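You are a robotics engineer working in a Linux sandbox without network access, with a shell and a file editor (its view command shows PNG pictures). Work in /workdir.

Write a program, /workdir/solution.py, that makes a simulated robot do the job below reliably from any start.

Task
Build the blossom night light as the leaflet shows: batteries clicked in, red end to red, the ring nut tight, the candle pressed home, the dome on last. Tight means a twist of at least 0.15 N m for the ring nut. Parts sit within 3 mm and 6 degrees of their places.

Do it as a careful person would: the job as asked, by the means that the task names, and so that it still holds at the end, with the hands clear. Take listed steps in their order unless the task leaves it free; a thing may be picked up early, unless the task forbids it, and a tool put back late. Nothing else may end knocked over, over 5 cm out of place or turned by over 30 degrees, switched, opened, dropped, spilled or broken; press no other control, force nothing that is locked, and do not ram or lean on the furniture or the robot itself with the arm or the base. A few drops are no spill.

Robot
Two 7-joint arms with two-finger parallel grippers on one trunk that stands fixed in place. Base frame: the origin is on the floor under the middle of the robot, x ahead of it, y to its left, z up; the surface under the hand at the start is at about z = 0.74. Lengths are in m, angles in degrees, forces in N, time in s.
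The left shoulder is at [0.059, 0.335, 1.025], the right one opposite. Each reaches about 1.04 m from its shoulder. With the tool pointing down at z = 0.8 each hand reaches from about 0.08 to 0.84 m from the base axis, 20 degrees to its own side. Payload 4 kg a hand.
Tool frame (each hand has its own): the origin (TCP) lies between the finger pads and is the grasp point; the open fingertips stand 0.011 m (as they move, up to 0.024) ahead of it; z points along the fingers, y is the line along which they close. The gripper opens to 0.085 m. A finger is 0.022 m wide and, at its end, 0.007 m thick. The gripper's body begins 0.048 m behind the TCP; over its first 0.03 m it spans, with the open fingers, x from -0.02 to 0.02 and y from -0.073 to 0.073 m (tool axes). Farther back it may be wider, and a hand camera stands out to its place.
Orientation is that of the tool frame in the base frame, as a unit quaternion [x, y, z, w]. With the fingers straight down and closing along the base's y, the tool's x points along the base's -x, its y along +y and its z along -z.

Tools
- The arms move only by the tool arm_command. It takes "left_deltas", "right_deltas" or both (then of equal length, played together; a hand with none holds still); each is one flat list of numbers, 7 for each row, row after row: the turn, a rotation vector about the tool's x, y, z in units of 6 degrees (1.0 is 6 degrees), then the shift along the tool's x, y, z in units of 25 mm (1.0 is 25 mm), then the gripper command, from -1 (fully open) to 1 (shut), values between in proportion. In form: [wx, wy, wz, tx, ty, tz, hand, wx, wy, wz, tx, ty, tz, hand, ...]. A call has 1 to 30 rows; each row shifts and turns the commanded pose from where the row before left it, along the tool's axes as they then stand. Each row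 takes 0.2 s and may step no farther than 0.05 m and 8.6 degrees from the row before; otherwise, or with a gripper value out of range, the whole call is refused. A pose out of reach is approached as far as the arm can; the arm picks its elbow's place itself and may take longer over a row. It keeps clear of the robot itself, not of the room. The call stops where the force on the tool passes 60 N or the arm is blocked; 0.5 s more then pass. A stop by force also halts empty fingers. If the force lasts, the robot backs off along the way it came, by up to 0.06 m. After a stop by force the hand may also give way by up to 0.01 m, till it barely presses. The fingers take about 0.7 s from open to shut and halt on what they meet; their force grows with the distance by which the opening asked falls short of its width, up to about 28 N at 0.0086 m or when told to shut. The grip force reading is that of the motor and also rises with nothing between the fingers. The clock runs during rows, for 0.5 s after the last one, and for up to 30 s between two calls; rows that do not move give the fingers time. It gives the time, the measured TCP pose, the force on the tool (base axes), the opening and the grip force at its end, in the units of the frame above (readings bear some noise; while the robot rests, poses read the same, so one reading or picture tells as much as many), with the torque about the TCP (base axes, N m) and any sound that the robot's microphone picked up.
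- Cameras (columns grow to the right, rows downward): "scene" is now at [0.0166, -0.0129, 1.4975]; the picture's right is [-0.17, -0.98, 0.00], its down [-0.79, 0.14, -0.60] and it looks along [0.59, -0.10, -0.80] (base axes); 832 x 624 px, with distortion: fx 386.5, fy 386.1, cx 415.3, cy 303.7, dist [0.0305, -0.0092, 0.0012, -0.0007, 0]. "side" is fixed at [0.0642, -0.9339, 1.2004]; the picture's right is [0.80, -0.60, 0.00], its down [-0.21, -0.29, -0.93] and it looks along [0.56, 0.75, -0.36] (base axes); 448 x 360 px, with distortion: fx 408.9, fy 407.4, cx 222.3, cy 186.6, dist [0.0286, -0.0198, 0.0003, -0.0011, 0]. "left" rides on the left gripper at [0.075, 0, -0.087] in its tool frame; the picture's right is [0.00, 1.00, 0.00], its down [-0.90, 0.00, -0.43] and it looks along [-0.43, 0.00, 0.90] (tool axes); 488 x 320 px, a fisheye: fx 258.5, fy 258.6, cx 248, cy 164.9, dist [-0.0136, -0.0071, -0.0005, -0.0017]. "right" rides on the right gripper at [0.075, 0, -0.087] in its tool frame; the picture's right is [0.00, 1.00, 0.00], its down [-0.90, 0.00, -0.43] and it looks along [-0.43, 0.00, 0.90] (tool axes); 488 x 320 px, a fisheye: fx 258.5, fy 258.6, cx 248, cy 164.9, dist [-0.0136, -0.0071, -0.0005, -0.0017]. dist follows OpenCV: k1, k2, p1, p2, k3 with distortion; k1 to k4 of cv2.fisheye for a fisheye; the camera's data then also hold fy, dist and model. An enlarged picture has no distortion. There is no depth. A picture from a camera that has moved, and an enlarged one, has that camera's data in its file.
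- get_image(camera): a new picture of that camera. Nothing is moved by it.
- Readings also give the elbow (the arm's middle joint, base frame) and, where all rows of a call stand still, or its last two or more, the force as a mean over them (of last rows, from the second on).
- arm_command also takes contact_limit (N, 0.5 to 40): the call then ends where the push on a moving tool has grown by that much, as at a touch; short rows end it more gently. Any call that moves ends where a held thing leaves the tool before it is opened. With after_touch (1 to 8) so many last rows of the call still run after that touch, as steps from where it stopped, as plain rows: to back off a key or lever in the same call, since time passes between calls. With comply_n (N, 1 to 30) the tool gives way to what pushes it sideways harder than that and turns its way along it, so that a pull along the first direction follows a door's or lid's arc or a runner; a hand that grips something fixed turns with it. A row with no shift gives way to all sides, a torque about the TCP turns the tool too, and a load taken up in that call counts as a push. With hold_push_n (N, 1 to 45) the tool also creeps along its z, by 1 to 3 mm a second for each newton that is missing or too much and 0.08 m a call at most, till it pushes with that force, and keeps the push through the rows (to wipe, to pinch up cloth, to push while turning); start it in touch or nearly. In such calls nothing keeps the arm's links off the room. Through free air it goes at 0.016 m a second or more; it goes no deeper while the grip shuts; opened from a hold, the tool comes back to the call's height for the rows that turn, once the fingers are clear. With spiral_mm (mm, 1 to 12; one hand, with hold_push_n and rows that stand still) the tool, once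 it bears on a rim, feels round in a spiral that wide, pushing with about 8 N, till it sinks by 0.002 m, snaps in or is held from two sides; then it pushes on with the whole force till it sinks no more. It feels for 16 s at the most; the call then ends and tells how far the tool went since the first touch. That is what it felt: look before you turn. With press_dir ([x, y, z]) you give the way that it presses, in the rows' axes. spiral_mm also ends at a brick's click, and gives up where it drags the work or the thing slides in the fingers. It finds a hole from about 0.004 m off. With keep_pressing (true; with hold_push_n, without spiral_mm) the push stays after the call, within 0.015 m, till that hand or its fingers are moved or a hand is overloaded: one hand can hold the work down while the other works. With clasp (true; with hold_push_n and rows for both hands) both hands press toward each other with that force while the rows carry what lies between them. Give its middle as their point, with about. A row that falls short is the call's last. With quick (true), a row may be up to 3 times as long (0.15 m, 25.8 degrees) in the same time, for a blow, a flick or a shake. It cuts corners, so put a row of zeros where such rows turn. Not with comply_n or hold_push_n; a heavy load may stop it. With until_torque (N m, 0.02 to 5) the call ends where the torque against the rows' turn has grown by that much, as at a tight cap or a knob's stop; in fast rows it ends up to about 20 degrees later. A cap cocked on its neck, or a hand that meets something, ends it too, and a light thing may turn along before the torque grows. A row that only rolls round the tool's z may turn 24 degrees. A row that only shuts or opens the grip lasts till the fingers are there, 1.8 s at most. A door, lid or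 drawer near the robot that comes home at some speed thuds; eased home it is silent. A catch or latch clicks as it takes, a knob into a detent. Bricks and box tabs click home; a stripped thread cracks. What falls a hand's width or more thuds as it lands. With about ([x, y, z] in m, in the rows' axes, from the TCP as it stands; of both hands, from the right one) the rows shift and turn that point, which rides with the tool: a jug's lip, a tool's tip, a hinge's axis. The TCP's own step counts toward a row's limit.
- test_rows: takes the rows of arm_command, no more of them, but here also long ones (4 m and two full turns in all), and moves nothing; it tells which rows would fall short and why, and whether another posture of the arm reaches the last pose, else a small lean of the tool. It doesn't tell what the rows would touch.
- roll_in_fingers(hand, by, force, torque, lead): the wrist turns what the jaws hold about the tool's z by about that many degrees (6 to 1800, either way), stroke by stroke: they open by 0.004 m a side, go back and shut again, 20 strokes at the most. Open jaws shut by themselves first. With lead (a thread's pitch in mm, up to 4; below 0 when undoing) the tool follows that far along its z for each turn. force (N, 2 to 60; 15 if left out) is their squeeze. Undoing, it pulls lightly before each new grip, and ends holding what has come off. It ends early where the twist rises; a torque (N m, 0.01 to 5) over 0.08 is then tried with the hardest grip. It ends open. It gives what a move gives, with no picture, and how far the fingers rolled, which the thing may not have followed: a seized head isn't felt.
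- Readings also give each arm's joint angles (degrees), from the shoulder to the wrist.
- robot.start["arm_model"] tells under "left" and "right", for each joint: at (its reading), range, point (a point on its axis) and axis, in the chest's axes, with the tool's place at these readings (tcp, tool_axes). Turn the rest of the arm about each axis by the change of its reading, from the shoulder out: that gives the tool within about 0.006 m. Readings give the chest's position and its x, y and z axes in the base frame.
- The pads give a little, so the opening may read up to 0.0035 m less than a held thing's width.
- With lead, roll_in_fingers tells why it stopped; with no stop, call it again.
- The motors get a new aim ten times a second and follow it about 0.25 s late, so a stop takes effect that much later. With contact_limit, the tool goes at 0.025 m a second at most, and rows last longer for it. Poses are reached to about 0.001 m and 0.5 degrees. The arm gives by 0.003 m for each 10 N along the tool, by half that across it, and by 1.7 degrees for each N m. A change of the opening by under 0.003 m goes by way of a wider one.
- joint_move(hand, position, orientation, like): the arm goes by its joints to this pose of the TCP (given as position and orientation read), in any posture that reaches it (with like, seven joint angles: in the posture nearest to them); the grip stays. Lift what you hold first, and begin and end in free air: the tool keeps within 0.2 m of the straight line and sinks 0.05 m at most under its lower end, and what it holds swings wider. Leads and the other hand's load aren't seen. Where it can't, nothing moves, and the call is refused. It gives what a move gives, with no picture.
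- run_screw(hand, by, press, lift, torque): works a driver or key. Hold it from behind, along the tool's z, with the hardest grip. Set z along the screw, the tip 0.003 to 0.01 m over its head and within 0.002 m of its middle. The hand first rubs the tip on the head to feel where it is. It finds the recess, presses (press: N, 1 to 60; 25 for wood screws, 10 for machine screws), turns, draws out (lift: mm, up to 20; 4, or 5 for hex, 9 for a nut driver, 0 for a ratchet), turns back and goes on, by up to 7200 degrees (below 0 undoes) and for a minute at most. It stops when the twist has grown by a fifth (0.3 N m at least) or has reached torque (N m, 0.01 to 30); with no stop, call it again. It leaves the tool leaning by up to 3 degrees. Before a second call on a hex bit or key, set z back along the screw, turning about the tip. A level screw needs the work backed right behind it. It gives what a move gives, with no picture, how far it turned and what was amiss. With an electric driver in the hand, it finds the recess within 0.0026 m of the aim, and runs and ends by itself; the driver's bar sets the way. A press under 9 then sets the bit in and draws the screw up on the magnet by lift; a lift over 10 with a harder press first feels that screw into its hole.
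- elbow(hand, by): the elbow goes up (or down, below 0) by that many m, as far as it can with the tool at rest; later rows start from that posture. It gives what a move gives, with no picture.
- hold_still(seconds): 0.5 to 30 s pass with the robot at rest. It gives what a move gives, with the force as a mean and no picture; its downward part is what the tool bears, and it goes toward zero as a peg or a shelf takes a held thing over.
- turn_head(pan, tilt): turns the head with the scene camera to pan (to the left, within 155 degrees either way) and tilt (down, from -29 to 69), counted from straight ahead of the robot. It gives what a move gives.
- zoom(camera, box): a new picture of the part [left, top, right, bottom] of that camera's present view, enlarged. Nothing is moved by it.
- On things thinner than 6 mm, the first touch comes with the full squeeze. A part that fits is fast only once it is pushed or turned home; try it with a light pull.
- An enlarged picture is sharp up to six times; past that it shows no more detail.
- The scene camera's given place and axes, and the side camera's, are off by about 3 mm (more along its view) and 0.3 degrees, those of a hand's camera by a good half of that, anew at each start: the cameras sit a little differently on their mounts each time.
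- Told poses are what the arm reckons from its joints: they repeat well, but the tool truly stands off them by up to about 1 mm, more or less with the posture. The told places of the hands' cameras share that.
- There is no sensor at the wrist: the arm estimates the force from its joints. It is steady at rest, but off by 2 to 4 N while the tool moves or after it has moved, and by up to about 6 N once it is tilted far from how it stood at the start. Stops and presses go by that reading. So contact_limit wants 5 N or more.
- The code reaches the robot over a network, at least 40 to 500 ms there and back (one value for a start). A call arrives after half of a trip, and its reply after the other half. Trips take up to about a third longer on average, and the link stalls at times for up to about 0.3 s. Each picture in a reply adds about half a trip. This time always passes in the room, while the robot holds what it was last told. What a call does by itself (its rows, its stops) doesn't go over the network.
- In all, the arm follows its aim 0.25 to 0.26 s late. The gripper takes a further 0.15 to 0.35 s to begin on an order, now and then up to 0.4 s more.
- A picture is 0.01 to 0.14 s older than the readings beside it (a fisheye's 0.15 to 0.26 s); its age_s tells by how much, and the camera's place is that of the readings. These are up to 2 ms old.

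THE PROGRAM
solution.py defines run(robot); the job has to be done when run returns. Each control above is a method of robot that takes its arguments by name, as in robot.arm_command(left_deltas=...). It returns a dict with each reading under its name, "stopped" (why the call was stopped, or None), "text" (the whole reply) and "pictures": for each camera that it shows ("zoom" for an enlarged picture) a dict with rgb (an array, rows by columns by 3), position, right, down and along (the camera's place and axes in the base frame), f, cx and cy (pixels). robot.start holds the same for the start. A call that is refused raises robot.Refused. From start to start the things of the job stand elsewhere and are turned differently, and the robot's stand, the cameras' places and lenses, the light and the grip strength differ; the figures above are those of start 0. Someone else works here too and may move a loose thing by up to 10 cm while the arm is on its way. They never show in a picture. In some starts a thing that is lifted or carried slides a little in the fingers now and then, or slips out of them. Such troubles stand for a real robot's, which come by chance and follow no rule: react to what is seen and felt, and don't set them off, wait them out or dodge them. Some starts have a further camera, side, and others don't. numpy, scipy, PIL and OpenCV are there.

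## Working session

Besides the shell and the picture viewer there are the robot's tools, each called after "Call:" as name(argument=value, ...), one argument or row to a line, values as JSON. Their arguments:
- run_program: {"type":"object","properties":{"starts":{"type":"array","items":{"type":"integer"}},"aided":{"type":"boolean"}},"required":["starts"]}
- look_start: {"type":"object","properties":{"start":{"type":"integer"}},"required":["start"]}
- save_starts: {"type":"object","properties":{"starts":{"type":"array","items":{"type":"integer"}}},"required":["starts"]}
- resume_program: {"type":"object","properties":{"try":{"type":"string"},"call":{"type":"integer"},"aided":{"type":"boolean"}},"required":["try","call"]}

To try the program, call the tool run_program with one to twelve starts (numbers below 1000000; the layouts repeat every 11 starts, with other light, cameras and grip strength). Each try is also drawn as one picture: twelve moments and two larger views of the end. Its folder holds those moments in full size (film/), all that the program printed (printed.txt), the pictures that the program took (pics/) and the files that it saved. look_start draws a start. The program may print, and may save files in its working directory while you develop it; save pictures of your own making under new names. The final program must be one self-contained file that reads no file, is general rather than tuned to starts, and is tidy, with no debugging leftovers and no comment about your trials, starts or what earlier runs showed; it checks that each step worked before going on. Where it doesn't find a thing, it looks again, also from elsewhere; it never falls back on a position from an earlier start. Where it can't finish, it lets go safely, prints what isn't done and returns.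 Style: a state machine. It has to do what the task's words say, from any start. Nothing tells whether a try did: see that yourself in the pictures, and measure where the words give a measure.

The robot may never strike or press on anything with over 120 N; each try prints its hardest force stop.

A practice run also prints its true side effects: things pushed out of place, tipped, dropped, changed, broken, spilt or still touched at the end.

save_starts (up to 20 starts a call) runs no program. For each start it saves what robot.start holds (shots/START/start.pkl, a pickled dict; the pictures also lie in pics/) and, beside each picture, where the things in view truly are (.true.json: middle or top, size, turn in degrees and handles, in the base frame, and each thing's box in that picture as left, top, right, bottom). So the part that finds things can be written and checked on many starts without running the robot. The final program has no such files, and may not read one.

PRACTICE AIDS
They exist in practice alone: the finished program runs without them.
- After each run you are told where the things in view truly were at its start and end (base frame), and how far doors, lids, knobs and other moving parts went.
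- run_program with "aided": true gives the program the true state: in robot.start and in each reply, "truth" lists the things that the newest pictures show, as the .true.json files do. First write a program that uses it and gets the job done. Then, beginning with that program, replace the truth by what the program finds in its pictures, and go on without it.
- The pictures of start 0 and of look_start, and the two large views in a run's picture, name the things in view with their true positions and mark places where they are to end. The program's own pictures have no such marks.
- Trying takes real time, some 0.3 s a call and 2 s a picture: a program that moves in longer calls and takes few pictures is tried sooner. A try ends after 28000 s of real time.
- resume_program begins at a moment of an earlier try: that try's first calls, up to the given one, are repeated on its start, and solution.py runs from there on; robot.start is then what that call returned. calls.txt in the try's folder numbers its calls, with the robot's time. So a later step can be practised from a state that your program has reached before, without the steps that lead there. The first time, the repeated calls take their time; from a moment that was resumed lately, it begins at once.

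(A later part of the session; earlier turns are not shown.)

Call:
run_program(
  starts=[68,69,70,71,72,73,74,75,76,77,78],
)

```text
start 68: the program ran to its end; ended at 966 s after 611 calls; force stops 0; side effects: none; picture: runs/027_start68/film.png
truly, at the start (base frame, m): lamp base middle [0.575, -0.2, 0.772], turned -90.0 degrees; deck middle [0.54, -0.413, 0.751], turned -85.0 degrees; leaf pick middle [0.814, 0.156, 0.762], turned 165.0 degrees; blossom pick middle [0.597, 0.237, 0.766], turned -19.0 degrees; leaf pick middle [0.718, -0.047, 0.762], turned -176.0 degrees; blossom pick middle [0.473, 0.249, 0.766], turned -137.0 degrees; leaf pick middle [0.421, -0.1, 0.762], turned 155.0 degrees; blossom pick middle [0.326, -0.117, 0.766], turned 74.0 degrees; leaf pick middle [0.736, 0.241, 0.762], turned -8.0 degrees; blossom pick middle [0.564, 0.039, 0.753], turned -167.0 degrees; dome middle [0.72, -0.508, 0.817], turned -80.0 degrees; battery middle [0.42, 0.111, 0.747], turned -24.0 degrees; battery middle [0.425, -0.213, 0.747], turned 38.0 degrees; ring nut middle [0.406, 0.065, 0.745], turned -174.0 degrees; electric candle middle [0.515, 0.135, 0.791], turned 90.0 degrees; cell rest middle [0.515, 0.045, 0.75], turned -90.0 degrees
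truly, at the end (base frame, m): lamp base middle [0.577, -0.193, 0.772], turned -100.0 degrees; deck middle [0.577, -0.192, 0.781], turned -100.0 degrees; leaf pick middle [0.842, -0.015, 0.752], turned -134.0 degrees; blossom pick middle [0.597, 0.237, 0.766], turned -19.0 degrees; leaf pick middle [0.524, -0.184, 0.792], turned -157.0 degrees; blossom pick middle [0.473, 0.249, 0.766], turned -137.0 degrees; leaf pick middle [0.631, -0.202, 0.792], turned 107.0 degrees; blossom pick middle [0.326, -0.117, 0.766], turned 74.0 degrees; leaf pick middle [0.587, -0.139, 0.792], turned 139.0 degrees; blossom pick middle [0.564, 0.039, 0.753], turned -167.0 degrees; dome middle [0.72, -0.508, 0.817], turned -80.0 degrees; battery middle [0.583, -0.158, 0.761], turned -102.0 degrees; battery middle [0.571, -0.229, 0.761], turned -101.0 degrees; ring nut middle [0.577, -0.193, 0.797], turned 129.0 degrees; electric candle middle [0.576, -0.192, 0.836], turned 61.0 degrees; teal t-shirt middle [0.693, -0.72, 0.772], its own corners (two of the hem, then the upper outer ends) [[0.614, -0.725, 0.741], [0.686, -0.716, 0.741], [0.743, -0.819, 0.741], [0.639, -0.644, 0.741]], the middle of its top edge [0.777, -0.743, 0.745], 20% lying open
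While planting the leaves: the leaf left the fingers
While planting the leaves: no leaf is to be seen
While planting the leaves: no leaf is to be seen
While planting the leaves: no leaf is to be seen
While planting the leaves: no leaf is to be seen
While planting the leaves: no leaf is to be seen
While planting the leaves: no leaf is to be seen
While planting the leaves: no leaf is to be seen
While planting the leaves: no leaf is to be seen
Not done: planting the leaves, planting the blossoms, checking the picks, setting the dome on.

start 69: the program ran to its end; ended at 729 s after 442 calls; force stops 0; side effects: none; picture: runs/027_start69/film.png
truly, at the start (base frame, m): lamp base middle [0.644, -0.202, 0.772], turned -86.0 degrees; deck middle [0.524, -0.431, 0.751], turned 63.0 degrees; leaf pick middle [0.748, 0.24, 0.762], turned 59.0 degrees; blossom pick middle [0.677, 0.215, 0.766], turned 166.0 degrees; leaf pick middle [0.83, 0.059, 0.762], turned -18.0 degrees; blossom pick middle [0.403, 0.128, 0.766], turned -173.0 degrees; leaf pick middle [0.496, -0.142, 0.762], turned -4.0 degrees; blossom pick middle [0.717, -0.345, 0.766], turned -33.0 degrees; leaf pick middle [0.424, -0.101, 0.762], turned 97.0 degrees; blossom pick middle [0.436, -0.215, 0.766], turned -79.0 degrees; dome middle [0.745, -0.475, 0.817], turned -90.0 degrees; battery middle [0.783, -0.006, 0.747], turned -163.0 degrees; battery middle [0.626, 0.242, 0.747], turned 3.0 degrees; ring nut middle [0.559, 0.207, 0.745], turned -130.0 degrees; electric candle middle [0.565, 0.135, 0.791], turned 90.0 degrees; cell rest middle [0.565, 0.045, 0.75], turned -90.0 degrees
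truly, at the end (base frame, m): lamp base middle [0.643, -0.202, 0.772], turned -105.0 degrees; deck middle [0.644, -0.202, 0.781], turned -104.0 degrees; leaf pick middle [0.696, -0.216, 0.792], turned 118.0 degrees; blossom pick middle [0.67, -0.246, 0.796], turned 175.0 degrees; leaf pick middle [0.592, -0.189, 0.792], turned -44.0 degrees; blossom pick middle [0.601, -0.229, 0.796], turned -53.0 degrees; leaf pick middle [0.631, -0.255, 0.792], turned -28.0 degrees; blossom pick middle [0.619, -0.159, 0.796], turned -93.0 degrees; leaf pick middle [0.657, -0.15, 0.792], turned 67.0 degrees; blossom pick middle [0.688, -0.177, 0.796], turned -160.0 degrees; dome middle [0.644, -0.202, 0.847], turned -60.0 degrees; battery middle [0.653, -0.168, 0.762], turned -104.0 degrees; battery middle [0.634, -0.237, 0.761], turned -105.0 degrees; ring nut middle [0.643, -0.202, 0.797], turned 137.0 degrees; electric candle middle [0.642, -0.202, 0.835], turned 60.0 degrees; teal t-shirt middle [0.743, -0.721, 0.772], its own corners (two of the hem, then the upper outer ends) [[0.664, -0.725, 0.741], [0.736, -0.717, 0.741], [0.792, -0.819, 0.741], [0.688, -0.644, 0.741]], the middle of its top edge [0.827, -0.743, 0.745], 20% lying open
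The night light is built.

start 70: the program ran to its end; ended at 659 s after 417 calls; force stops 0; side effects: none; picture: runs/027_start70/film.png
truly, at the start (base frame, m): lamp base middle [0.575, -0.2, 0.772], turned -90.0 degrees; deck middle [0.449, -0.403, 0.751], turned -171.0 degrees; leaf pick middle [0.779, 0.203, 0.762], turned 18.0 degrees; blossom pick middle [0.755, 0.121, 0.766], turned 43.0 degrees; leaf pick middle [0.616, 0.013, 0.77], turned -90.0 degrees; blossom pick middle [0.595, 0.229, 0.766], turned -61.0 degrees; leaf pick middle [0.437, -0.126, 0.762], turned 162.0 degrees; blossom pick middle [0.719, -0.157, 0.766], turned -148.0 degrees; leaf pick middle [0.702, -0.258, 0.762], turned 81.0 degrees; blossom pick middle [0.416, 0.169, 0.766], turned 49.0 degrees; dome middle [0.682, -0.453, 0.817], turned -98.0 degrees; battery middle [0.409, 0.026, 0.747], turned 15.0 degrees; battery middle [0.847, 0.043, 0.747], turned 108.0 degrees; ring nut middle [0.375, -0.183, 0.745], turned 156.0 degrees; electric candle middle [0.536, 0.141, 0.791], turned 88.0 degrees; cell rest middle [0.533, 0.051, 0.75], turned -92.0 degrees
truly, at the end (base frame, m): lamp base middle [0.581, -0.202, 0.772], turned -105.0 degrees; deck middle [0.582, -0.202, 0.781], turned -104.0 degrees; leaf pick middle [0.529, -0.189, 0.792], turned -20.0 degrees; blossom pick middle [0.609, -0.246, 0.796], turned -144.0 degrees; leaf pick middle [0.57, -0.255, 0.792], turned -88.0 degrees; blossom pick middle [0.539, -0.228, 0.796], turned -112.0 degrees; leaf pick middle [0.595, -0.149, 0.792], turned 141.0 degrees; blossom pick middle [0.556, -0.159, 0.796], turned -29.0 degrees; leaf pick middle [0.634, -0.215, 0.792], turned 72.0 degrees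; blossom pick middle [0.625, -0.176, 0.796], turned -56.0 degrees; dome middle [0.583, -0.203, 0.847], turned -67.0 degrees; battery middle [0.572, -0.237, 0.761], turned -106.0 degrees; battery middle [0.591, -0.167, 0.761], turned -105.0 degrees; ring nut middle [0.581, -0.202, 0.797], turned 97.0 degrees; electric candle middle [0.582, -0.202, 0.835], turned 74.0 degrees; teal t-shirt middle [0.693, -0.72, 0.772], its own corners (two of the hem, then the upper outer ends) [[0.614, -0.725, 0.741], [0.686, -0.716, 0.741], [0.743, -0.819, 0.741], [0.639, -0.644, 0.741]], the middle of its top edge [0.777, -0.743, 0.745], 20% lying open
The night light is built.

start 71: the program ran to its end; ended at 736 s after 459 calls; force stops 0; side effects: none; picture: runs/027_start71/film.png
truly, at the start (base frame, m): lamp base middle [0.582, -0.102, 0.772], turned -90.0 degrees; deck middle [0.472, -0.342, 0.751], turned 54.0 degrees; leaf pick middle [0.734, 0.159, 0.762], turned 48.0 degrees; blossom pick middle [0.554, 0.335, 0.766], turned 5.0 degrees; leaf pick middle [0.416, 0.073, 0.762], turned 28.0 degrees; blossom pick middle [0.783, 0.219, 0.766], turned 90.0 degrees; leaf pick middle [0.737, 0.008, 0.762], turned 94.0 degrees; blossom pick middle [0.727, -0.119, 0.766], turned -126.0 degrees; leaf pick middle [0.365, 0.337, 0.762], turned -16.0 degrees; blossom pick middle [0.639, 0.268, 0.751], turned 79.0 degrees; dome middle [0.693, -0.41, 0.817], turned -97.0 degrees; battery middle [0.842, 0.296, 0.747], turned -56.0 degrees; battery middle [0.414, 0.262, 0.747], turned -40.0 degrees; ring nut middle [0.423, 0.185, 0.745], turned -161.0 degrees; electric candle middle [0.515, 0.235, 0.791], turned 90.0 degrees; cell rest middle [0.515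, 0.145, 0.75], turned -90.0 degrees
truly, at the end (base frame, m): lamp base middle [0.592, -0.107, 0.772], turned -100.0 degrees; deck middle [0.593, -0.107, 0.781], turned -99.0 degrees; leaf pick middle [0.646, -0.115, 0.792], turned -118.0 degrees; blossom pick middle [0.622, -0.149, 0.796], turned 10.0 degrees; leaf pick middle [0.601, -0.054, 0.792], turned -9.0 degrees; blossom pick middle [0.552, -0.137, 0.796], turned 1.0 degrees; leaf pick middle [0.584, -0.161, 0.792], turned 89.0 degrees; blossom pick middle [0.564, -0.066, 0.796], turned 143.0 degrees; leaf pick middle [0.54, -0.098, 0.792], turned -72.0 degrees; blossom pick middle [0.634, -0.078, 0.796], turned -158.0 degrees; dome middle [0.593, -0.107, 0.847], turned -68.0 degrees; battery middle [0.586, -0.143, 0.761], turned -99.0 degrees; battery middle [0.598, -0.072, 0.761], turned -100.0 degrees; ring nut middle [0.592, -0.107, 0.797], turned 143.0 degrees; electric candle middle [0.591, -0.107, 0.836], turned 80.0 degrees; teal t-shirt middle [0.693, -0.62, 0.772], its own corners (two of the hem, then the upper outer ends) [[0.614, -0.625, 0.741], [0.686, -0.616, 0.741], [0.743, -0.719, 0.741], [0.638, -0.544, 0.741]], the middle of its top edge [0.777, -0.643, 0.745], 20% lying open
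The night light is built.

start 72: the program ran to its end; ended at 770 s after 508 calls; force stops 0; side effects: none; picture: runs/027_start72/film.png
truly, at the start (base frame, m): lamp base middle [0.617, -0.096, 0.772], turned -91.0 degrees; deck middle [0.537, -0.389, 0.751], turned -72.0 degrees; leaf pick middle [0.638, 0.211, 0.762], turned -135.0 degrees; blossom pick middle [0.767, 0.294, 0.766], turned 146.0 degrees; leaf pick middle [0.481, -0.057, 0.762], turned 13.0 degrees; blossom pick middle [0.751, -0.018, 0.766], turned -31.0 degrees; leaf pick middle [0.777, 0.162, 0.762], turned -85.0 degrees; blossom pick middle [0.843, 0.17, 0.766], turned 39.0 degrees; leaf pick middle [0.695, -0.231, 0.762], turned -49.0 degrees; blossom pick middle [0.423, 0.117, 0.766], turned 147.0 degrees; dome middle [0.737, -0.364, 0.817], turned -87.0 degrees; battery middle [0.54, 0.036, 0.753], turned 64.0 degrees; battery middle [0.584, 0.327, 0.747], turned 105.0 degrees; ring nut middle [0.475, 0.297, 0.745], turned 153.0 degrees; electric candle middle [0.559, 0.225, 0.791], turned 90.0 degrees; cell rest middle [0.559, 0.135, 0.75], turned -90.0 degrees
truly, at the end (base frame, m): lamp base middle [0.616, -0.096, 0.772], turned -99.0 degrees; deck middle [0.615, -0.096, 0.781], turned -100.0 degrees; leaf pick middle [0.606, -0.149, 0.792], turned -13.0 degrees; blossom pick middle [0.644, -0.138, 0.796], turned 180.0 degrees; leaf pick middle [0.562, -0.088, 0.792], turned 9.0 degrees; blossom pick middle [0.574, -0.126, 0.796], turned -46.0 degrees; leaf pick middle [0.668, -0.106, 0.792], turned -116.0 degrees; blossom pick middle [0.586, -0.055, 0.796], turned -51.0 degrees; leaf pick middle [0.625, -0.044, 0.792], turned -28.0 degrees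; blossom pick middle [0.657, -0.067, 0.796], turned 170.0 degrees; dome middle [0.616, -0.096, 0.847], turned -57.0 degrees; battery middle [0.61, -0.131, 0.761], turned -100.0 degrees; battery middle [0.621, -0.06, 0.761], turned -99.0 degrees; ring nut middle [0.616, -0.096, 0.797], turned 137.0 degrees; electric candle middle [0.617, -0.096, 0.836], turned 59.0 degrees; teal t-shirt middle [0.743, -0.621, 0.772], its own corners (two of the hem, then the upper outer ends) [[0.664, -0.625, 0.741], [0.736, -0.617, 0.741], [0.792, -0.719, 0.741], [0.688, -0.544, 0.741]], the middle of its top edge [0.827, -0.643, 0.745], 20% lying open
While planting the blossoms: the fingers did not close on the pink
The night light is built.

start 73: the program ran to its end; ended at 835 s after 417 calls; force stops 0; side effects: none; picture: runs/027_start73/film.png
truly, at the start (base frame, m): lamp base middle [0.576, -0.187, 0.772], turned -93.0 degrees; deck middle [0.487, -0.429, 0.751], turned 4.0 degrees; leaf pick middle [0.502, 0.204, 0.762], turned 139.0 degrees; blossom pick middle [0.716, -0.055, 0.766], turned -57.0 degrees; leaf pick middle [0.596, 0.261, 0.762], turned 29.0 degrees; blossom pick middle [0.727, -0.212, 0.766], turned -127.0 degrees; leaf pick middle [0.732, -0.346, 0.762], turned 82.0 degrees; blossom pick middle [0.421, 0.017, 0.766], turned -142.0 degrees; leaf pick middle [0.337, 0.148, 0.762], turned -162.0 degrees; blossom pick middle [0.678, 0.194, 0.766], turned 118.0 degrees; dome middle [0.693, -0.513, 0.817], turned -89.0 degrees; battery middle [0.852, 0.066, 0.747], turned -22.0 degrees; battery middle [0.794, 0.085, 0.747], turned -153.0 degrees; ring nut middle [0.403, -0.293, 0.745], turned -176.0 degrees; electric candle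 middle [0.515, 0.135, 0.791], turned 90.0 degrees; cell rest middle [0.515, 0.045, 0.75], turned -90.0 degrees
truly, at the end (base frame, m): lamp base middle [0.575, -0.188, 0.772], turned -110.0 degrees; deck middle [0.576, -0.188, 0.781], turned -111.0 degrees; leaf pick middle [0.525, -0.169, 0.792], turned 135.0 degrees; blossom pick middle [0.596, -0.234, 0.796], turned 167.0 degrees; leaf pick middle [0.627, -0.207, 0.792], turned -1.0 degrees; blossom pick middle [0.623, -0.167, 0.796], turned -112.0 degrees; leaf pick middle [0.556, -0.238, 0.792], turned 94.0 degrees; blossom pick middle [0.556, -0.141, 0.796], turned -155.0 degrees; leaf pick middle [0.595, -0.138, 0.792], turned 156.0 degrees; blossom pick middle [0.529, -0.208, 0.796], turned 96.0 degrees; dome middle [0.575, -0.187, 0.847], turned -44.0 degrees; battery middle [0.563, -0.222, 0.761], turned -111.0 degrees; battery middle [0.587, -0.154, 0.761], turned -110.0 degrees; ring nut middle [0.575, -0.188, 0.797], turned 138.0 degrees; electric candle middle [0.575, -0.187, 0.835], turned 60.0 degrees; teal t-shirt middle [0.693, -0.72, 0.772], its own corners (two of the hem, then the upper outer ends) [[0.614, -0.725, 0.741], [0.686, -0.716, 0.741], [0.743, -0.819, 0.741], [0.639, -0.644, 0.741]], the middle of its top edge [0.777, -0.743, 0.745], 20% lying open
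The night light is built.

start 74: the program ran to its end; ended at 732 s after 468 calls; force stops 0; side effects: none; picture: runs/027_start74/film.png
truly, at the start (base frame, m): lamp base middle [0.625, -0.1, 0.772], turned -90.0 degrees; deck middle [0.507, -0.336, 0.751], turned -159.0 degrees; leaf pick middle [0.664, 0.359, 0.762], turned 38.0 degrees; blossom pick middle [0.753, 0.244, 0.766], turned -20.0 degrees; leaf pick middle [0.451, -0.093, 0.762], turned 19.0 degrees; blossom pick middle [0.761, -0.037, 0.766], turned 28.0 degrees; leaf pick middle [0.716, -0.23, 0.762], turned -89.0 degrees; blossom pick middle [0.665, 0.051, 0.774], turned -87.0 degrees; leaf pick middle [0.559, 0.322, 0.762], turned -58.0 degrees; blossom pick middle [0.424, 0.191, 0.766], turned -105.0 degrees; dome middle [0.736, -0.376, 0.817], turned -90.0 degrees; battery middle [0.476, 0.299, 0.747], turned 130.0 degrees; battery middle [0.489, 0.086, 0.747], turned -50.0 degrees; ring nut middle [0.816, 0.171, 0.745], turned 171.0 degrees; electric candle middle [0.567, 0.221, 0.791], turned 89.0 degrees; cell rest middle [0.566, 0.131, 0.75], turned -91.0 degrees
truly, at the end (base frame, m): lamp base middle [0.628, -0.104, 0.772], turned -106.0 degrees; deck middle [0.629, -0.104, 0.781], turned -107.0 degrees; leaf pick middle [0.68, -0.12, 0.792], turned -142.0 degrees; blossom pick middle [0.653, -0.148, 0.796], turned 160.0 degrees; leaf pick middle [0.645, -0.052, 0.792], turned -5.0 degrees; blossom pick middle [0.585, -0.128, 0.796], turned 6.0 degrees; leaf pick middle [0.613, -0.156, 0.792], turned -77.0 degrees; blossom pick middle [0.604, -0.06, 0.796], turned 177.0 degrees; leaf pick middle [0.576, -0.089, 0.792], turned -86.0 degrees;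 blossom pick middle [0.674, -0.08, 0.796], turned -105.0 degrees; dome middle [0.629, -0.105, 0.847], turned -60.0 degrees; battery middle [0.638, -0.069, 0.761], turned -106.0 degrees; battery middle [0.618, -0.139, 0.761], turned -106.0 degrees; ring nut middle [0.628, -0.104, 0.797], turned 32.0 degrees; electric candle middle [0.629, -0.104, 0.835], turned 74.0 degrees; teal t-shirt middle [0.743, -0.62, 0.772], its own corners (two of the hem, then the upper outer ends) [[0.664, -0.625, 0.741], [0.736, -0.616, 0.741], [0.793, -0.719, 0.741], [0.688, -0.544, 0.741]], the middle of its top edge [0.827, -0.643, 0.745], 20% lying open
While setting the deck on the base: the fingers did not close on the deck
The night light is built.

start 75: the program ran to its end; ended at 910 s after 535 calls; force stops 0; side effects: none; picture: runs/027_start75/film.png
truly, at the start (base frame, m): lamp base middle [0.695, -0.136, 0.772], turned -3.0 degrees; deck middle [0.45, -0.207, 0.751], turned 81.0 degrees; leaf pick middle [0.828, 0.128, 0.762], turned -76.0 degrees; blossom pick middle [0.923, 0.203, 0.766], turned 140.0 degrees; leaf pick middle [0.693, 0.289, 0.762], turned -115.0 degrees; blossom pick middle [0.594, 0.331, 0.766], turned 103.0 degrees; leaf pick middle [0.433, 0.192, 0.762], turned 150.0 degrees; blossom pick middle [0.44, 0.087, 0.766], turned 96.0 degrees; leaf pick middle [0.785, 0.192, 0.762], turned 116.0 degrees; blossom pick middle [0.461, -0.062, 0.766], turned -83.0 degrees; dome middle [0.65, -0.461, 0.817], turned 0.0 degrees; battery middle [0.578, 0.09, 0.753], turned -163.0 degrees; battery middle [0.607, 0.252, 0.747], turned -116.0 degrees; ring nut middle [0.556, -0.079, 0.745], turned -162.0 degrees; electric candle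 middle [0.584, 0.184, 0.791], turned 84.0 degrees; cell rest middle [0.575, 0.094, 0.75], turned -96.0 degrees
truly, at the end (base frame, m): lamp base middle [0.692, -0.13, 0.772], turned -19.0 degrees; deck middle [0.692, -0.129, 0.781], turned -19.0 degrees; leaf pick middle [0.743, -0.146, 0.792], turned -151.0 degrees; blossom pick middle [0.713, -0.175, 0.796], turned 123.0 degrees; leaf pick middle [0.641, -0.112, 0.792], turned 107.0 degrees; blossom pick middle [0.738, -0.107, 0.796], turned -109.0 degrees; leaf pick middle [0.674, -0.18, 0.792], turned 116.0 degrees; blossom pick middle [0.669, -0.084, 0.796], turned 0.0 degrees; leaf pick middle [0.71, -0.078, 0.792], turned 107.0 degrees; blossom pick middle [0.647, -0.151, 0.796], turned -74.0 degrees; dome middle [0.691, -0.129, 0.847], turned 30.0 degrees; battery middle [0.658, -0.118, 0.761], turned -20.0 degrees; battery middle [0.726, -0.142, 0.761], turned -20.0 degrees; ring nut middle [0.692, -0.13, 0.797], turned 168.0 degrees; electric candle middle [0.693, -0.129, 0.836], turned 69.0 degrees; teal t-shirt middle [0.743, -0.671, 0.772], its own corners (two of the hem, then the upper outer ends) [[0.664, -0.675, 0.741], [0.736, -0.667, 0.741], [0.792, -0.769, 0.741], [0.688, -0.594, 0.741]], the middle of its top edge [0.827, -0.693, 0.745], 20% lying open
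While setting the ring nut on the post: the nut left the fingers
While planting the leaves: the fingers did not close on the leaf
While planting the blossoms: the pink left the fingers
The night light is built.

start 76: the program ran to its end; ended at 712 s after 444 calls; force stops 0; side effects: none; picture: runs/027_start76/film.png
truly, at the start (base frame, m): lamp base middle [0.593, -0.131, 0.772], turned -88.0 degrees; deck middle [0.451, -0.379, 0.751], turned 154.0 degrees; leaf pick middle [0.668, 0.331, 0.762], turned -4.0 degrees; blossom pick middle [0.522, 0.298, 0.766], turned 83.0 degrees; leaf pick middle [0.713, 0.261, 0.749], turned 118.0 degrees; blossom pick middle [0.731, -0.07, 0.766], turned 11.0 degrees; leaf pick middle [0.668, -0.289, 0.762], turned 67.0 degrees; blossom pick middle [0.603, -0.266, 0.766], turned 86.0 degrees; leaf pick middle [0.426, 0.225, 0.762], turned -155.0 degrees; blossom pick middle [0.607, 0.154, 0.774], turned -91.0 degrees; dome middle [0.766, -0.413, 0.817], turned -93.0 degrees; battery middle [0.764, 0.331, 0.747], turned 136.0 degrees; battery middle [0.883, 0.236, 0.747], turned 35.0 degrees; ring nut middle [0.395, 0.087, 0.745], turned -66.0 degrees; electric candle middle [0.515, 0.235, 0.791], turned 90.0 degrees; cell rest middle [0.515, 0.145, 0.75], turned -90.0 degrees
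truly, at the end (base frame, m): lamp base middle [0.596, -0.12, 0.772], turned -101.0 degrees; deck middle [0.596, -0.12, 0.781], turned -101.0 degrees; leaf pick middle [0.543, -0.11, 0.792], turned -31.0 degrees; blossom pick middle [0.568, -0.078, 0.796], turned -46.0 degrees; leaf pick middle [0.65, -0.13, 0.792], turned -53.0 degrees; blossom pick middle [0.639, -0.091, 0.796], turned -44.0 degrees; leaf pick middle [0.607, -0.067, 0.792], turned 88.0 degrees; blossom pick middle [0.624, -0.162, 0.796], turned 31.0 degrees; leaf pick middle [0.586, -0.173, 0.792], turned 174.0 degrees; blossom pick middle [0.554, -0.148, 0.796], turned -104.0 degrees; dome middle [0.596, -0.12, 0.847], turned -62.0 degrees; battery middle [0.603, -0.085, 0.761], turned -101.0 degrees; battery middle [0.59, -0.156, 0.761], turned -101.0 degrees; ring nut middle [0.596, -0.12, 0.797], turned -118.0 degrees; electric candle middle [0.595, -0.119, 0.836], turned 77.0 degrees; teal t-shirt middle [0.693, -0.621, 0.772], its own corners (two of the hem, then the upper outer ends) [[0.614, -0.625, 0.741], [0.686, -0.617, 0.741], [0.742, -0.719, 0.741], [0.638, -0.544, 0.741]], the middle of its top edge [0.777, -0.643, 0.745], 20% lying open
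The night light is built.

start 77: the program ran to its end; ended at 1017 s after 556 calls; force stops 0; side effects: none; picture: runs/027_start77/film.png
truly, at the start (base frame, m): lamp base middle [0.643, -0.197, 0.772], turned -91.0 degrees; deck middle [0.467, -0.4, 0.751], turned 83.0 degrees; leaf pick middle [0.363, 0.161, 0.762], turned -103.0 degrees; blossom pick middle [0.628, 0.257, 0.766], turned 108.0 degrees; leaf pick middle [0.776, 0.053, 0.762], turned -121.0 degrees; blossom pick middle [0.717, 0.017, 0.751], turned -122.0 degrees; leaf pick middle [0.466, -0.228, 0.762], turned 78.0 degrees; blossom pick middle [0.476, -0.149, 0.766], turned -148.0 degrees; leaf pick middle [0.664, 0.086, 0.77], turned -91.0 degrees; blossom pick middle [0.48, 0.257, 0.766], turned 114.0 degrees; dome middle [0.655, -0.491, 0.817], turned -95.0 degrees; battery middle [0.45, -0.065, 0.747], turned -19.0 degrees; battery middle [0.388, 0.077, 0.747], turned -126.0 degrees; ring nut middle [0.729, 0.112, 0.745], turned 120.0 degrees; electric candle middle [0.517, 0.121, 0.791], turned 89.0 degrees; cell rest middle [0.516, 0.031, 0.75], turned -91.0 degrees
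truly, at the end (base frame, m): lamp base middle [0.647, -0.194, 0.772], turned -107.0 degrees; deck middle [0.647, -0.194, 0.781], turned -108.0 degrees; leaf pick middle [0.699, -0.211, 0.792], turned -152.0 degrees; blossom pick middle [0.624, -0.149, 0.796], turned -35.0 degrees; leaf pick middle [0.631, -0.245, 0.792], turned -20.0 degrees; blossom pick middle [0.692, -0.171, 0.796], turned 79.0 degrees; leaf pick middle [0.663, -0.143, 0.792], turned 66.0 degrees; blossom pick middle [0.671, -0.239, 0.796], turned -163.0 degrees; leaf pick middle [0.596, -0.177, 0.792], turned -92.0 degrees; blossom pick middle [0.602, -0.216, 0.796], turned 76.0 degrees; dome middle [0.648, -0.193, 0.847], turned -63.0 degrees; battery middle [0.657, -0.159, 0.761], turned 73.0 degrees; battery middle [0.636, -0.228, 0.761], turned -108.0 degrees; ring nut middle [0.647, -0.194, 0.797], turned 2.0 degrees; electric candle middle [0.647, -0.193, 0.835], turned 60.0 degrees; teal t-shirt middle [0.693, -0.721, 0.772], its own corners (two of the hem, then the upper outer ends) [[0.614, -0.726, 0.741], [0.686, -0.717, 0.741], [0.742, -0.819, 0.741], [0.636, -0.649, 0.741]], the middle of its top edge [0.777, -0.743, 0.745], 20% lying open
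While planting the leaves: the fingers did not close on the leaf
While setting the dome on: the dome left the fingers
The night light is built.

start 78: the program ran to its end; ended at 626 s after 396 calls; force stops 0; side effects: none; picture: runs/027_start78/film.png
truly, at the start (base frame, m): lamp base middle [0.582, -0.044, 0.772], turned -88.0 degrees; deck middle [0.47, -0.293, 0.751], turned 163.0 degrees; leaf pick middle [0.773, 0.285, 0.762], turned 170.0 degrees; blossom pick middle [0.616, 0.1, 0.774], turned 43.0 degrees; leaf pick middle [0.719, 0.045, 0.762], turned -7.0 degrees; blossom pick middle [0.438, 0.367, 0.766], turned 118.0 degrees; leaf pick middle [0.723, -0.133, 0.762], turned 28.0 degrees; blossom pick middle [0.827, 0.226, 0.766], turned 166.0 degrees; leaf pick middle [0.684, 0.227, 0.77], turned -90.0 degrees; blossom pick middle [0.627, 0.4, 0.766], turned 102.0 degrees; dome middle [0.694, -0.363, 0.817], turned -84.0 degrees; battery middle [0.406, 0.07, 0.747], turned -144.0 degrees; battery middle [0.379, 0.283, 0.747], turned -5.0 degrees; ring nut middle [0.515, 0.173, 0.751], turned -29.0 degrees; electric candle middle [0.515, 0.285, 0.791], turned 90.0 degrees; cell rest middle [0.515, 0.195, 0.75], turned -90.0 degrees
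truly, at the end (base frame, m): lamp base middle [0.585, -0.041, 0.772], turned -97.0 degrees; deck middle [0.585, -0.04, 0.781], turned -97.0 degrees; leaf pick middle [0.532, -0.034, 0.792], turned 83.0 degrees; blossom pick middle [0.555, -0.001, 0.796], turned 124.0 degrees; leaf pick middle [0.579, -0.094, 0.792], turned -37.0 degrees; blossom pick middle [0.546, -0.071, 0.796], turned 24.0 degrees; leaf pick middle [0.592, 0.013, 0.792], turned 64.0 degrees; blossom pick middle [0.616, -0.08, 0.796], turned -125.0 degrees; leaf pick middle [0.639, -0.046, 0.792], turned -108.0 degrees; blossom pick middle [0.626, -0.009, 0.796], turned 124.0 degrees; dome middle [0.586, -0.039, 0.847], turned -54.0 degrees; battery middle [0.589, -0.005, 0.761], turned -97.0 degrees; battery middle [0.58, -0.076, 0.762], turned -97.0 degrees; ring nut middle [0.585, -0.041, 0.797], turned -55.0 degrees; electric candle middle [0.585, -0.041, 0.835], turned 74.0 degrees; teal t-shirt middle [0.693, -0.57, 0.772], its own corners (two of the hem, then the upper outer ends) [[0.614, -0.575, 0.741], [0.686, -0.566, 0.741], [0.743, -0.669, 0.741], [0.638, -0.494, 0.741]], the middle of its top edge [0.777, -0.593, 0.745], 20% lying open
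The night light is built.
```

```bash
cd /workdir; cp -r src src_027; ls runs/027_start77 runs/027_start77/film; ls runs/027_start77/pics | head -80 | tr '\n' ' '; head -c 1500 runs/027_start77/calls.txt
```

```text
runs/027_start77:
calls.txt
film
film.png
pics
printed.txt
solution.py

runs/027_start77/film:
00_0s.png
01_42s.png
02_79s.png
03_122s.png
04_177s.png
05_247s.png
06_310s.png
07_433s.png
08_605s.png
09_789s.png
10_880s.png
11_1017s.png
000_left.json 000_left.png 000_right.json 000_right.png 000_scene.json 000_scene.png 000_side.json 000_side.png 002_scene.json 002_scene.png 007_zoom.json 007_zoom.png 008_zoom.json 008_zoom.png 009_zoom.json 009_zoom.png 010_zoom.json 010_zoom.png 011_zoom.json 011_zoom.png 012_zoom.json 012_zoom.png 016_zoom.json 016_zoom.png 018_zoom.json 018_zoom.png 021_zoom.json 021_zoom.png 025_zoom.json 025_zoom.png 028_zoom.json 028_zoom.png 030_zoom.json 030_zoom.png 033_zoom.json 033_zoom.png 034_zoom.json 034_zoom.png 035_zoom.json 035_zoom.png 036_zoom.json 036_zoom.png 037_zoom.json 037_zoom.png 038_zoom.json 038_zoom.png 041_zoom.json 041_zoom.png 043_zoom.json 043_zoom.png 048_zoom.json 048_zoom.png 052_zoom.json 052_zoom.png 053_zoom.json 053_zoom.png 060_zoom.json 060_zoom.png 063_zoom.json 063_zoom.png 065_zoom.json 065_zoom.png 070_zoom.json 070_zoom.png 074_zoom.json 074_zoom.png 075_zoom.json 075_zoom.png 081_zoom.json 081_zoom.png 084_zoom.json 084_zoom.png 086_zoom.json 086_zoom.png 091_zoom.json 091_zoom.png 093_zoom.json 093_zoom.png 096_zoom.json 096_zoom.png 1 1.4 s turn_head
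2 1.7 s get_image
3 8.7 s arm_command
4 14.7 s arm_command
5 15.1 s zoom
6 15.6 s zoom
7 16.2 s zoom
8 16.7 s zoom
9 17.3 s zoom
10 17.9 s zoom
11 28.6 s arm_command
12 29.7 s arm_command
13 30.0 s zoom
14 32.7 s arm_command
15 33.1 s zoom
16 36.4 s arm_command
17 36.8 s zoom
18 41.8 s arm_command
19 45.3 s arm_command
20 45.7 s zoom
21 48.7 s arm_command
22 49.0 s zoom
23 51.7 s arm_command
24 52.0 s zoom
25 57.7 s arm_command
26 58.0 s zoom
27 58.6 s zoom
28 59.1 s zoom
29 59.6 s zoom
30 60.2 s zoom
31 60.7 s zoom
32 73.4 s arm_command
33 73.8 s zoom
34 75.7 s arm_command
35 76.1 s zoom
36 79.0 s arm_command
37 81.4 s arm_command
38 82.8 s arm_command
39 83.2 s zoom
40 86.1 s arm_command
41 90.3 s arm_command
42 90.7 s zoom
43 91.4 s zoom
44 94.3 s arm_command
45 96.8 s arm_command
46 98.5 s arm_command
47 100.6 s arm_command
48 100.9 s zoom
49 105.6 s arm_command
50 106.0 s zoom
51 108.3 s arm_command
52 108.8 s zoom
53 111.0 s arm_command
54 113.5 s arm_command
55 115.0 s arm_command
56 115.3 s zoom
57 117.5 s arm_command
58 122.2 s arm_command
59 122.5 s zoom
60 123.5 s zoom
61 126.3 s arm_command
62 128.8 s arm_command
63 130.5 s arm_command
64 132.5 s arm_command
65 132.9 s zoom
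66 136.1 s arm_command
67 136.5 s zoom
68 138.9 s arm_command
69 139.3 s zoom
70 143.4 s arm_command
71 145.6 s arm_command
72 147.8 s arm_command
73 148.2 s zoom
74 150.5 s arm_command
75 150.9 s zoom
76 156.5 s arm_command
77 156.9 s zoom
78 157.8 s zoom
79 159.7 s arm_comma
```

View /workdir/runs/027_start68/film.png

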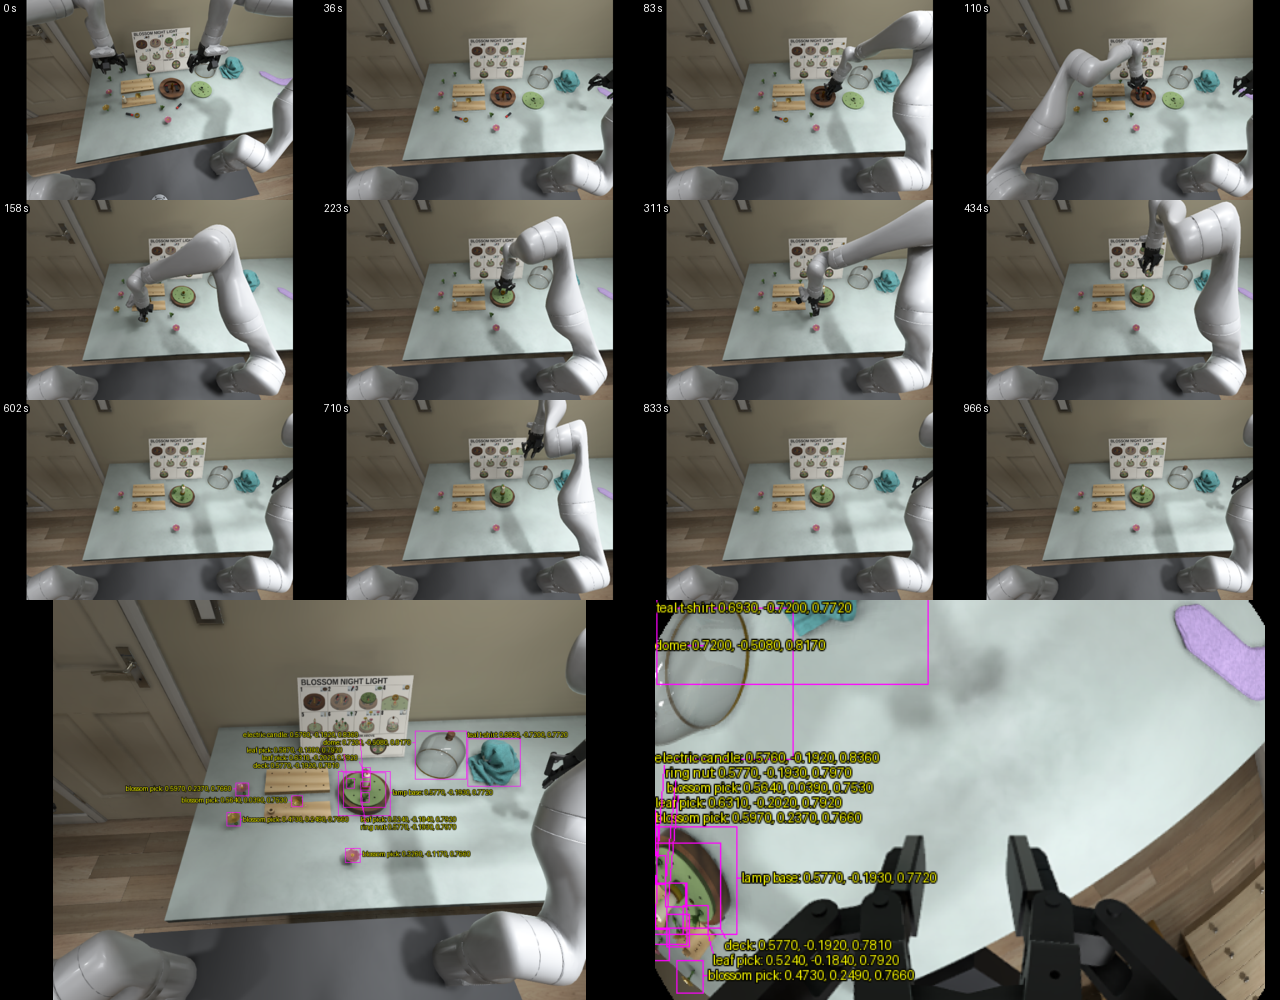

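```bash
cd /workdir && cat t_show.py; cat src/b_shapes.py; ls runs/027_start68/pics | grep png | wc -l; grep -c zoom runs/027_start68/calls.txt; sed -n 255,330p runs/027_start68/calls.txt | tr '\n' ';'
```

```text
from cases import *
"""t_show.py out cols size run:call ... : draws true base + held part"""
ims=[];run=None;allc={}
for a in sys.argv[4:]:
    if ':' in a: run,a=a.split(':')
    if run not in allc: allc[run]={c.call:c for c in cases(run)}
    c=allc[run][int(a)]; v=c.view; im=bgr(v)
    if os.environ.get('D'):
        b=c.bench()
        draw(im,v,v.hidden,(255,0,0))
        if 'deck' in b.fitted: draw(im,v,pieces_of('deck marks',b.lamp+Z*RIM_TOP))
        else: draw(im,v,pieces_of('base',b.lamp))
    ims.append(label(im,c.tag))
sheet(ims,int(sys.argv[2]),int(sys.argv[3]),sys.argv[1])
# ------------------------------------------------------------------------------------------------------ shapes
# Each thing is drawn as coloured convex pieces in its own frame: the origin under its foot and z along its axis.
# A battery's z runs from its middle to its red end. The base's y points at its red plates.

RIM_TOP = 30 * MM
POST_TOP = 64 * MM
DECK_TOP = 10 * MM
RACK_TOP = 18 * MM
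REST_TOP = 6 * MM
PICK_DEPTH = 10 * MM
SOCKET_FLOOR = 8 * MM
DOME_RIM = 80 * MM
KEY = vec(0, -30, 0) * MM
SWITCH = vec(0, -88, 0) * MM
HOLDERS = [vec(x, 0, 21) * MM for x in (-36, 36)]
LEAF_HOLES = [toward(a) * 54 * MM + Z * DECK_TOP for a in (0, 90, 180, 270)]
BLOSSOM_HOLES = [toward(a) * 50.5 * MM + Z * DECK_TOP for a in (45, 135, 225, 315)]
DECK_HOLES = LEAF_HOLES + BLOSSOM_HOLES
DECK_PATTERN = ['leaf'] * 4 + ['pink', 'yellow', 'pink', 'yellow']
RACK_HOLES = [vec(x, y, 0) * MM + Z * RACK_TOP for x in (-96, -32, 32, 96) for y in (-34, 34)]
HOLES = {'deck': np.array(DECK_HOLES), 'rack': np.array(RACK_HOLES)}


def lathe(*profile, at=(0, 0), sides=20):
    """Points of a round body from (height, radius) pairs in mm."""
    ring = [toward(a) for a in np.arange(sides) * 360 / sides]
    return np.array([d * r + vec(*at, h) for h, r in profile for d in ring]) * MM


def block(xs, ys, zs):
    return np.array(list(itertools.product(xs, ys, zs)), float) * MM


def tube(colour, inner, outer, low, high, sides=12):
    angles = np.arange(sides + 1) * 360 / sides
    return [(colour, np.array([toward(a) * r + Z * h for a in pair for r in (inner, outer) for h in (low, high)]) * MM)
            for pair in zip(angles, angles[1:])]


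def blade(angle, *profile):
    """Points of one leaf from (height, radius, half width) triples in mm."""
    return np.array([turn(Z, angle) @ vec(r, s * w, h) for h, r, w in profile for s in (-1, 1)]) * MM


def pits(holes):
    return [('pit', lathe((0, 2.9), sides=12) + hole) for hole in holes]


def stem(length):
    return [('green', lathe((0, 1.3), (1.5, 2.4), (length, 2.4), sides=8)),
            ('green', lathe((10.5, 5.4), (12.5, 5.4), (15, 2.4), sides=12))]


def blossom(colour):
    return stem(33) + [('green', lathe((32, 2.4), (38.5, 5.5), sides=8)),
                       (colour, lathe((40, 6), (43, 14), (45.3, 17.7), (48, 20.3))),
                       (colour, lathe((44, 10), (50.5, 14.5)))]


OUTER_LEAF = (23.2, 1.1, 1.1), (28, 4.5, 4.5), (32.5, 8, 6.7), (33.7, 11, 0), (36.3, 12, 5), (40.7, 16.5, 0)
INNER_LEAF = (23, 1, 1.5), (29.3, 2.6, 4.7), (34.4, 4.3, 6.1), (35.8, 9.4, 0), (39.6, 7.6, 4.3), (44, 10.4, 0)
DECK_MARKS = pits(DECK_HOLES) + [('gold', lathe((10, 5.5), at=(0, -30), sides=12))]
KNOB = [('walnut', lathe((131, 8), (139, 13), (150, 13), (155, 10)))]
SHAPES = {
    'pink': blossom('pink'),
    'yellow': blossom('gold'),
    'leaf': stem(25) + [('green', blade(a, *OUTER_LEAF)) for a in (0, 120, 240)]
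    + [('green', blade(a, *INNER_LEAF)) for a in (60, 180, 300)],
    'battery': [('dark', lathe((-25.3, 7.2), (8.7, 7.2), sides=12)), ('red', lathe((8.7, 7.2), (23.6, 7.2), sides=12))],
    'nut': tube('brass', 9.7, 16, 0, 11),
    'candle': [('cream', lathe((12, 10.5), (62, 10.5))), ('flame', lathe((63, 1.5), (69, 3.4), (76, 2.8), (85, 0.3)))],
    'deck': [('lime', lathe((0, 75), (10, 75), sides=48))],
    'deck marks': DECK_MARKS,
    'rack marks': pits(RACK_HOLES),
    'base': [('wood', lathe((0, 90), (30, 90), sides=48))],
    'base marks': [('red', block((x - 10, x + 10), (25.7, 28.1), (16, 26.3))) for x in (-36, 36)]
    + [('slate', block((x - 10, x + 10), (-26, 25), (14,))) for x in (-36, 36)],
    'lamp': [('wood', lathe((0, 90), (30, 90), sides=48)), ('lime', lathe((30, 75), (40, 75), sides=48))],
    'lamp marks': [(colour, points + Z * RIM_TOP) for colour, points in DECK_MARKS],
    'post': [('gold', lathe((14, 10), (64, 10))), ('gold', lathe((14, 4), (43, 4), at=(0, -30)))],
    'knob': KNOB,
    'dome': KNOB + tube('gold', 78, 81, 0, 4, sides=24),
    'rack': [('pine', block((-118, 118), (-56, 56), (0, 18)))],
    'rest': [('pine', block((-115, 115), (-37.5, 37.5), (0, 6)))],
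    'leaflet': [('paper', vec([0, 210, 5], [0, -210, 5], [185, -210, 265], [185, 210, 265]) * MM)],
}
BLOSSOMS = ('pink', 'yellow')
PICKS = ('leaf', *BLOSSOMS)


291
286
255 372.5 s zoom;256 374.7 s arm_command;257 374.8 s zoom;258 376.9 s arm_command;259 378.9 s arm_command;260 380.6 s arm_command;261 380.6 s zoom;262 382.5 s arm_command;263 387.6 s arm_command;264 387.7 s zoom;265 388.2 s zoom;266 389.8 s arm_command;267 393.4 s arm_command;268 393.5 s zoom;269 394.8 s arm_command;270 396.4 s arm_command;271 396.5 s zoom;272 401.6 s arm_command;273 401.7 s zoom;274 403.8 s arm_command;275 403.9 s zoom;276 406.2 s arm_command;277 408.4 s arm_command;278 410.3 s arm_command;279 410.4 s zoom;280 412.1 s arm_command;281 415.0 s arm_command;282 416.2 s arm_command;283 420.0 s arm_command;284 420.8 s arm_command;285 420.9 s zoom;286 421.1 s zoom;287 421.3 s zoom;288 421.5 s zoom;289 421.7 s zoom;290 421.9 s zoom;291 425.7 s zoom;292 425.9 s zoom;293 426.1 s zoom;294 426.3 s zoom;295 426.4 s zoom;296 426.6 s zoom;297 433.6 s arm_command;298 433.7 s zoom;299 435.8 s arm_command;300 435.9 s zoom;301 438.4 s arm_command;302 438.5 s zoom;303 442.8 s arm_command;304 446.9 s arm_command;305 447.0 s zoom;306 449.1 s arm_command;307 449.2 s zoom;308 452.7 s arm_command;309 455.5 s arm_command;310 455.6 s zoom;311 458.0 s arm_command;312 458.1 s zoom;313 462.0 s arm_command;314 466.3 s arm_command;315 466.4 s zoom;316 469.3 s arm_command;317 469.4 s zoom;318 472.3 s arm_command;319 476.8 s arm_command;320 476.9 s zoom;321 481.2 s arm_command;322 481.3 s zoom;323 485.0 s arm_command;324 485.8 s arm_command;325 485.9 s zoom;326 486.1 s zoom;327 486.3 s zoom;328 486.4 s zoom;329 486.6 s zoom;330 486.8 s zoom;
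```

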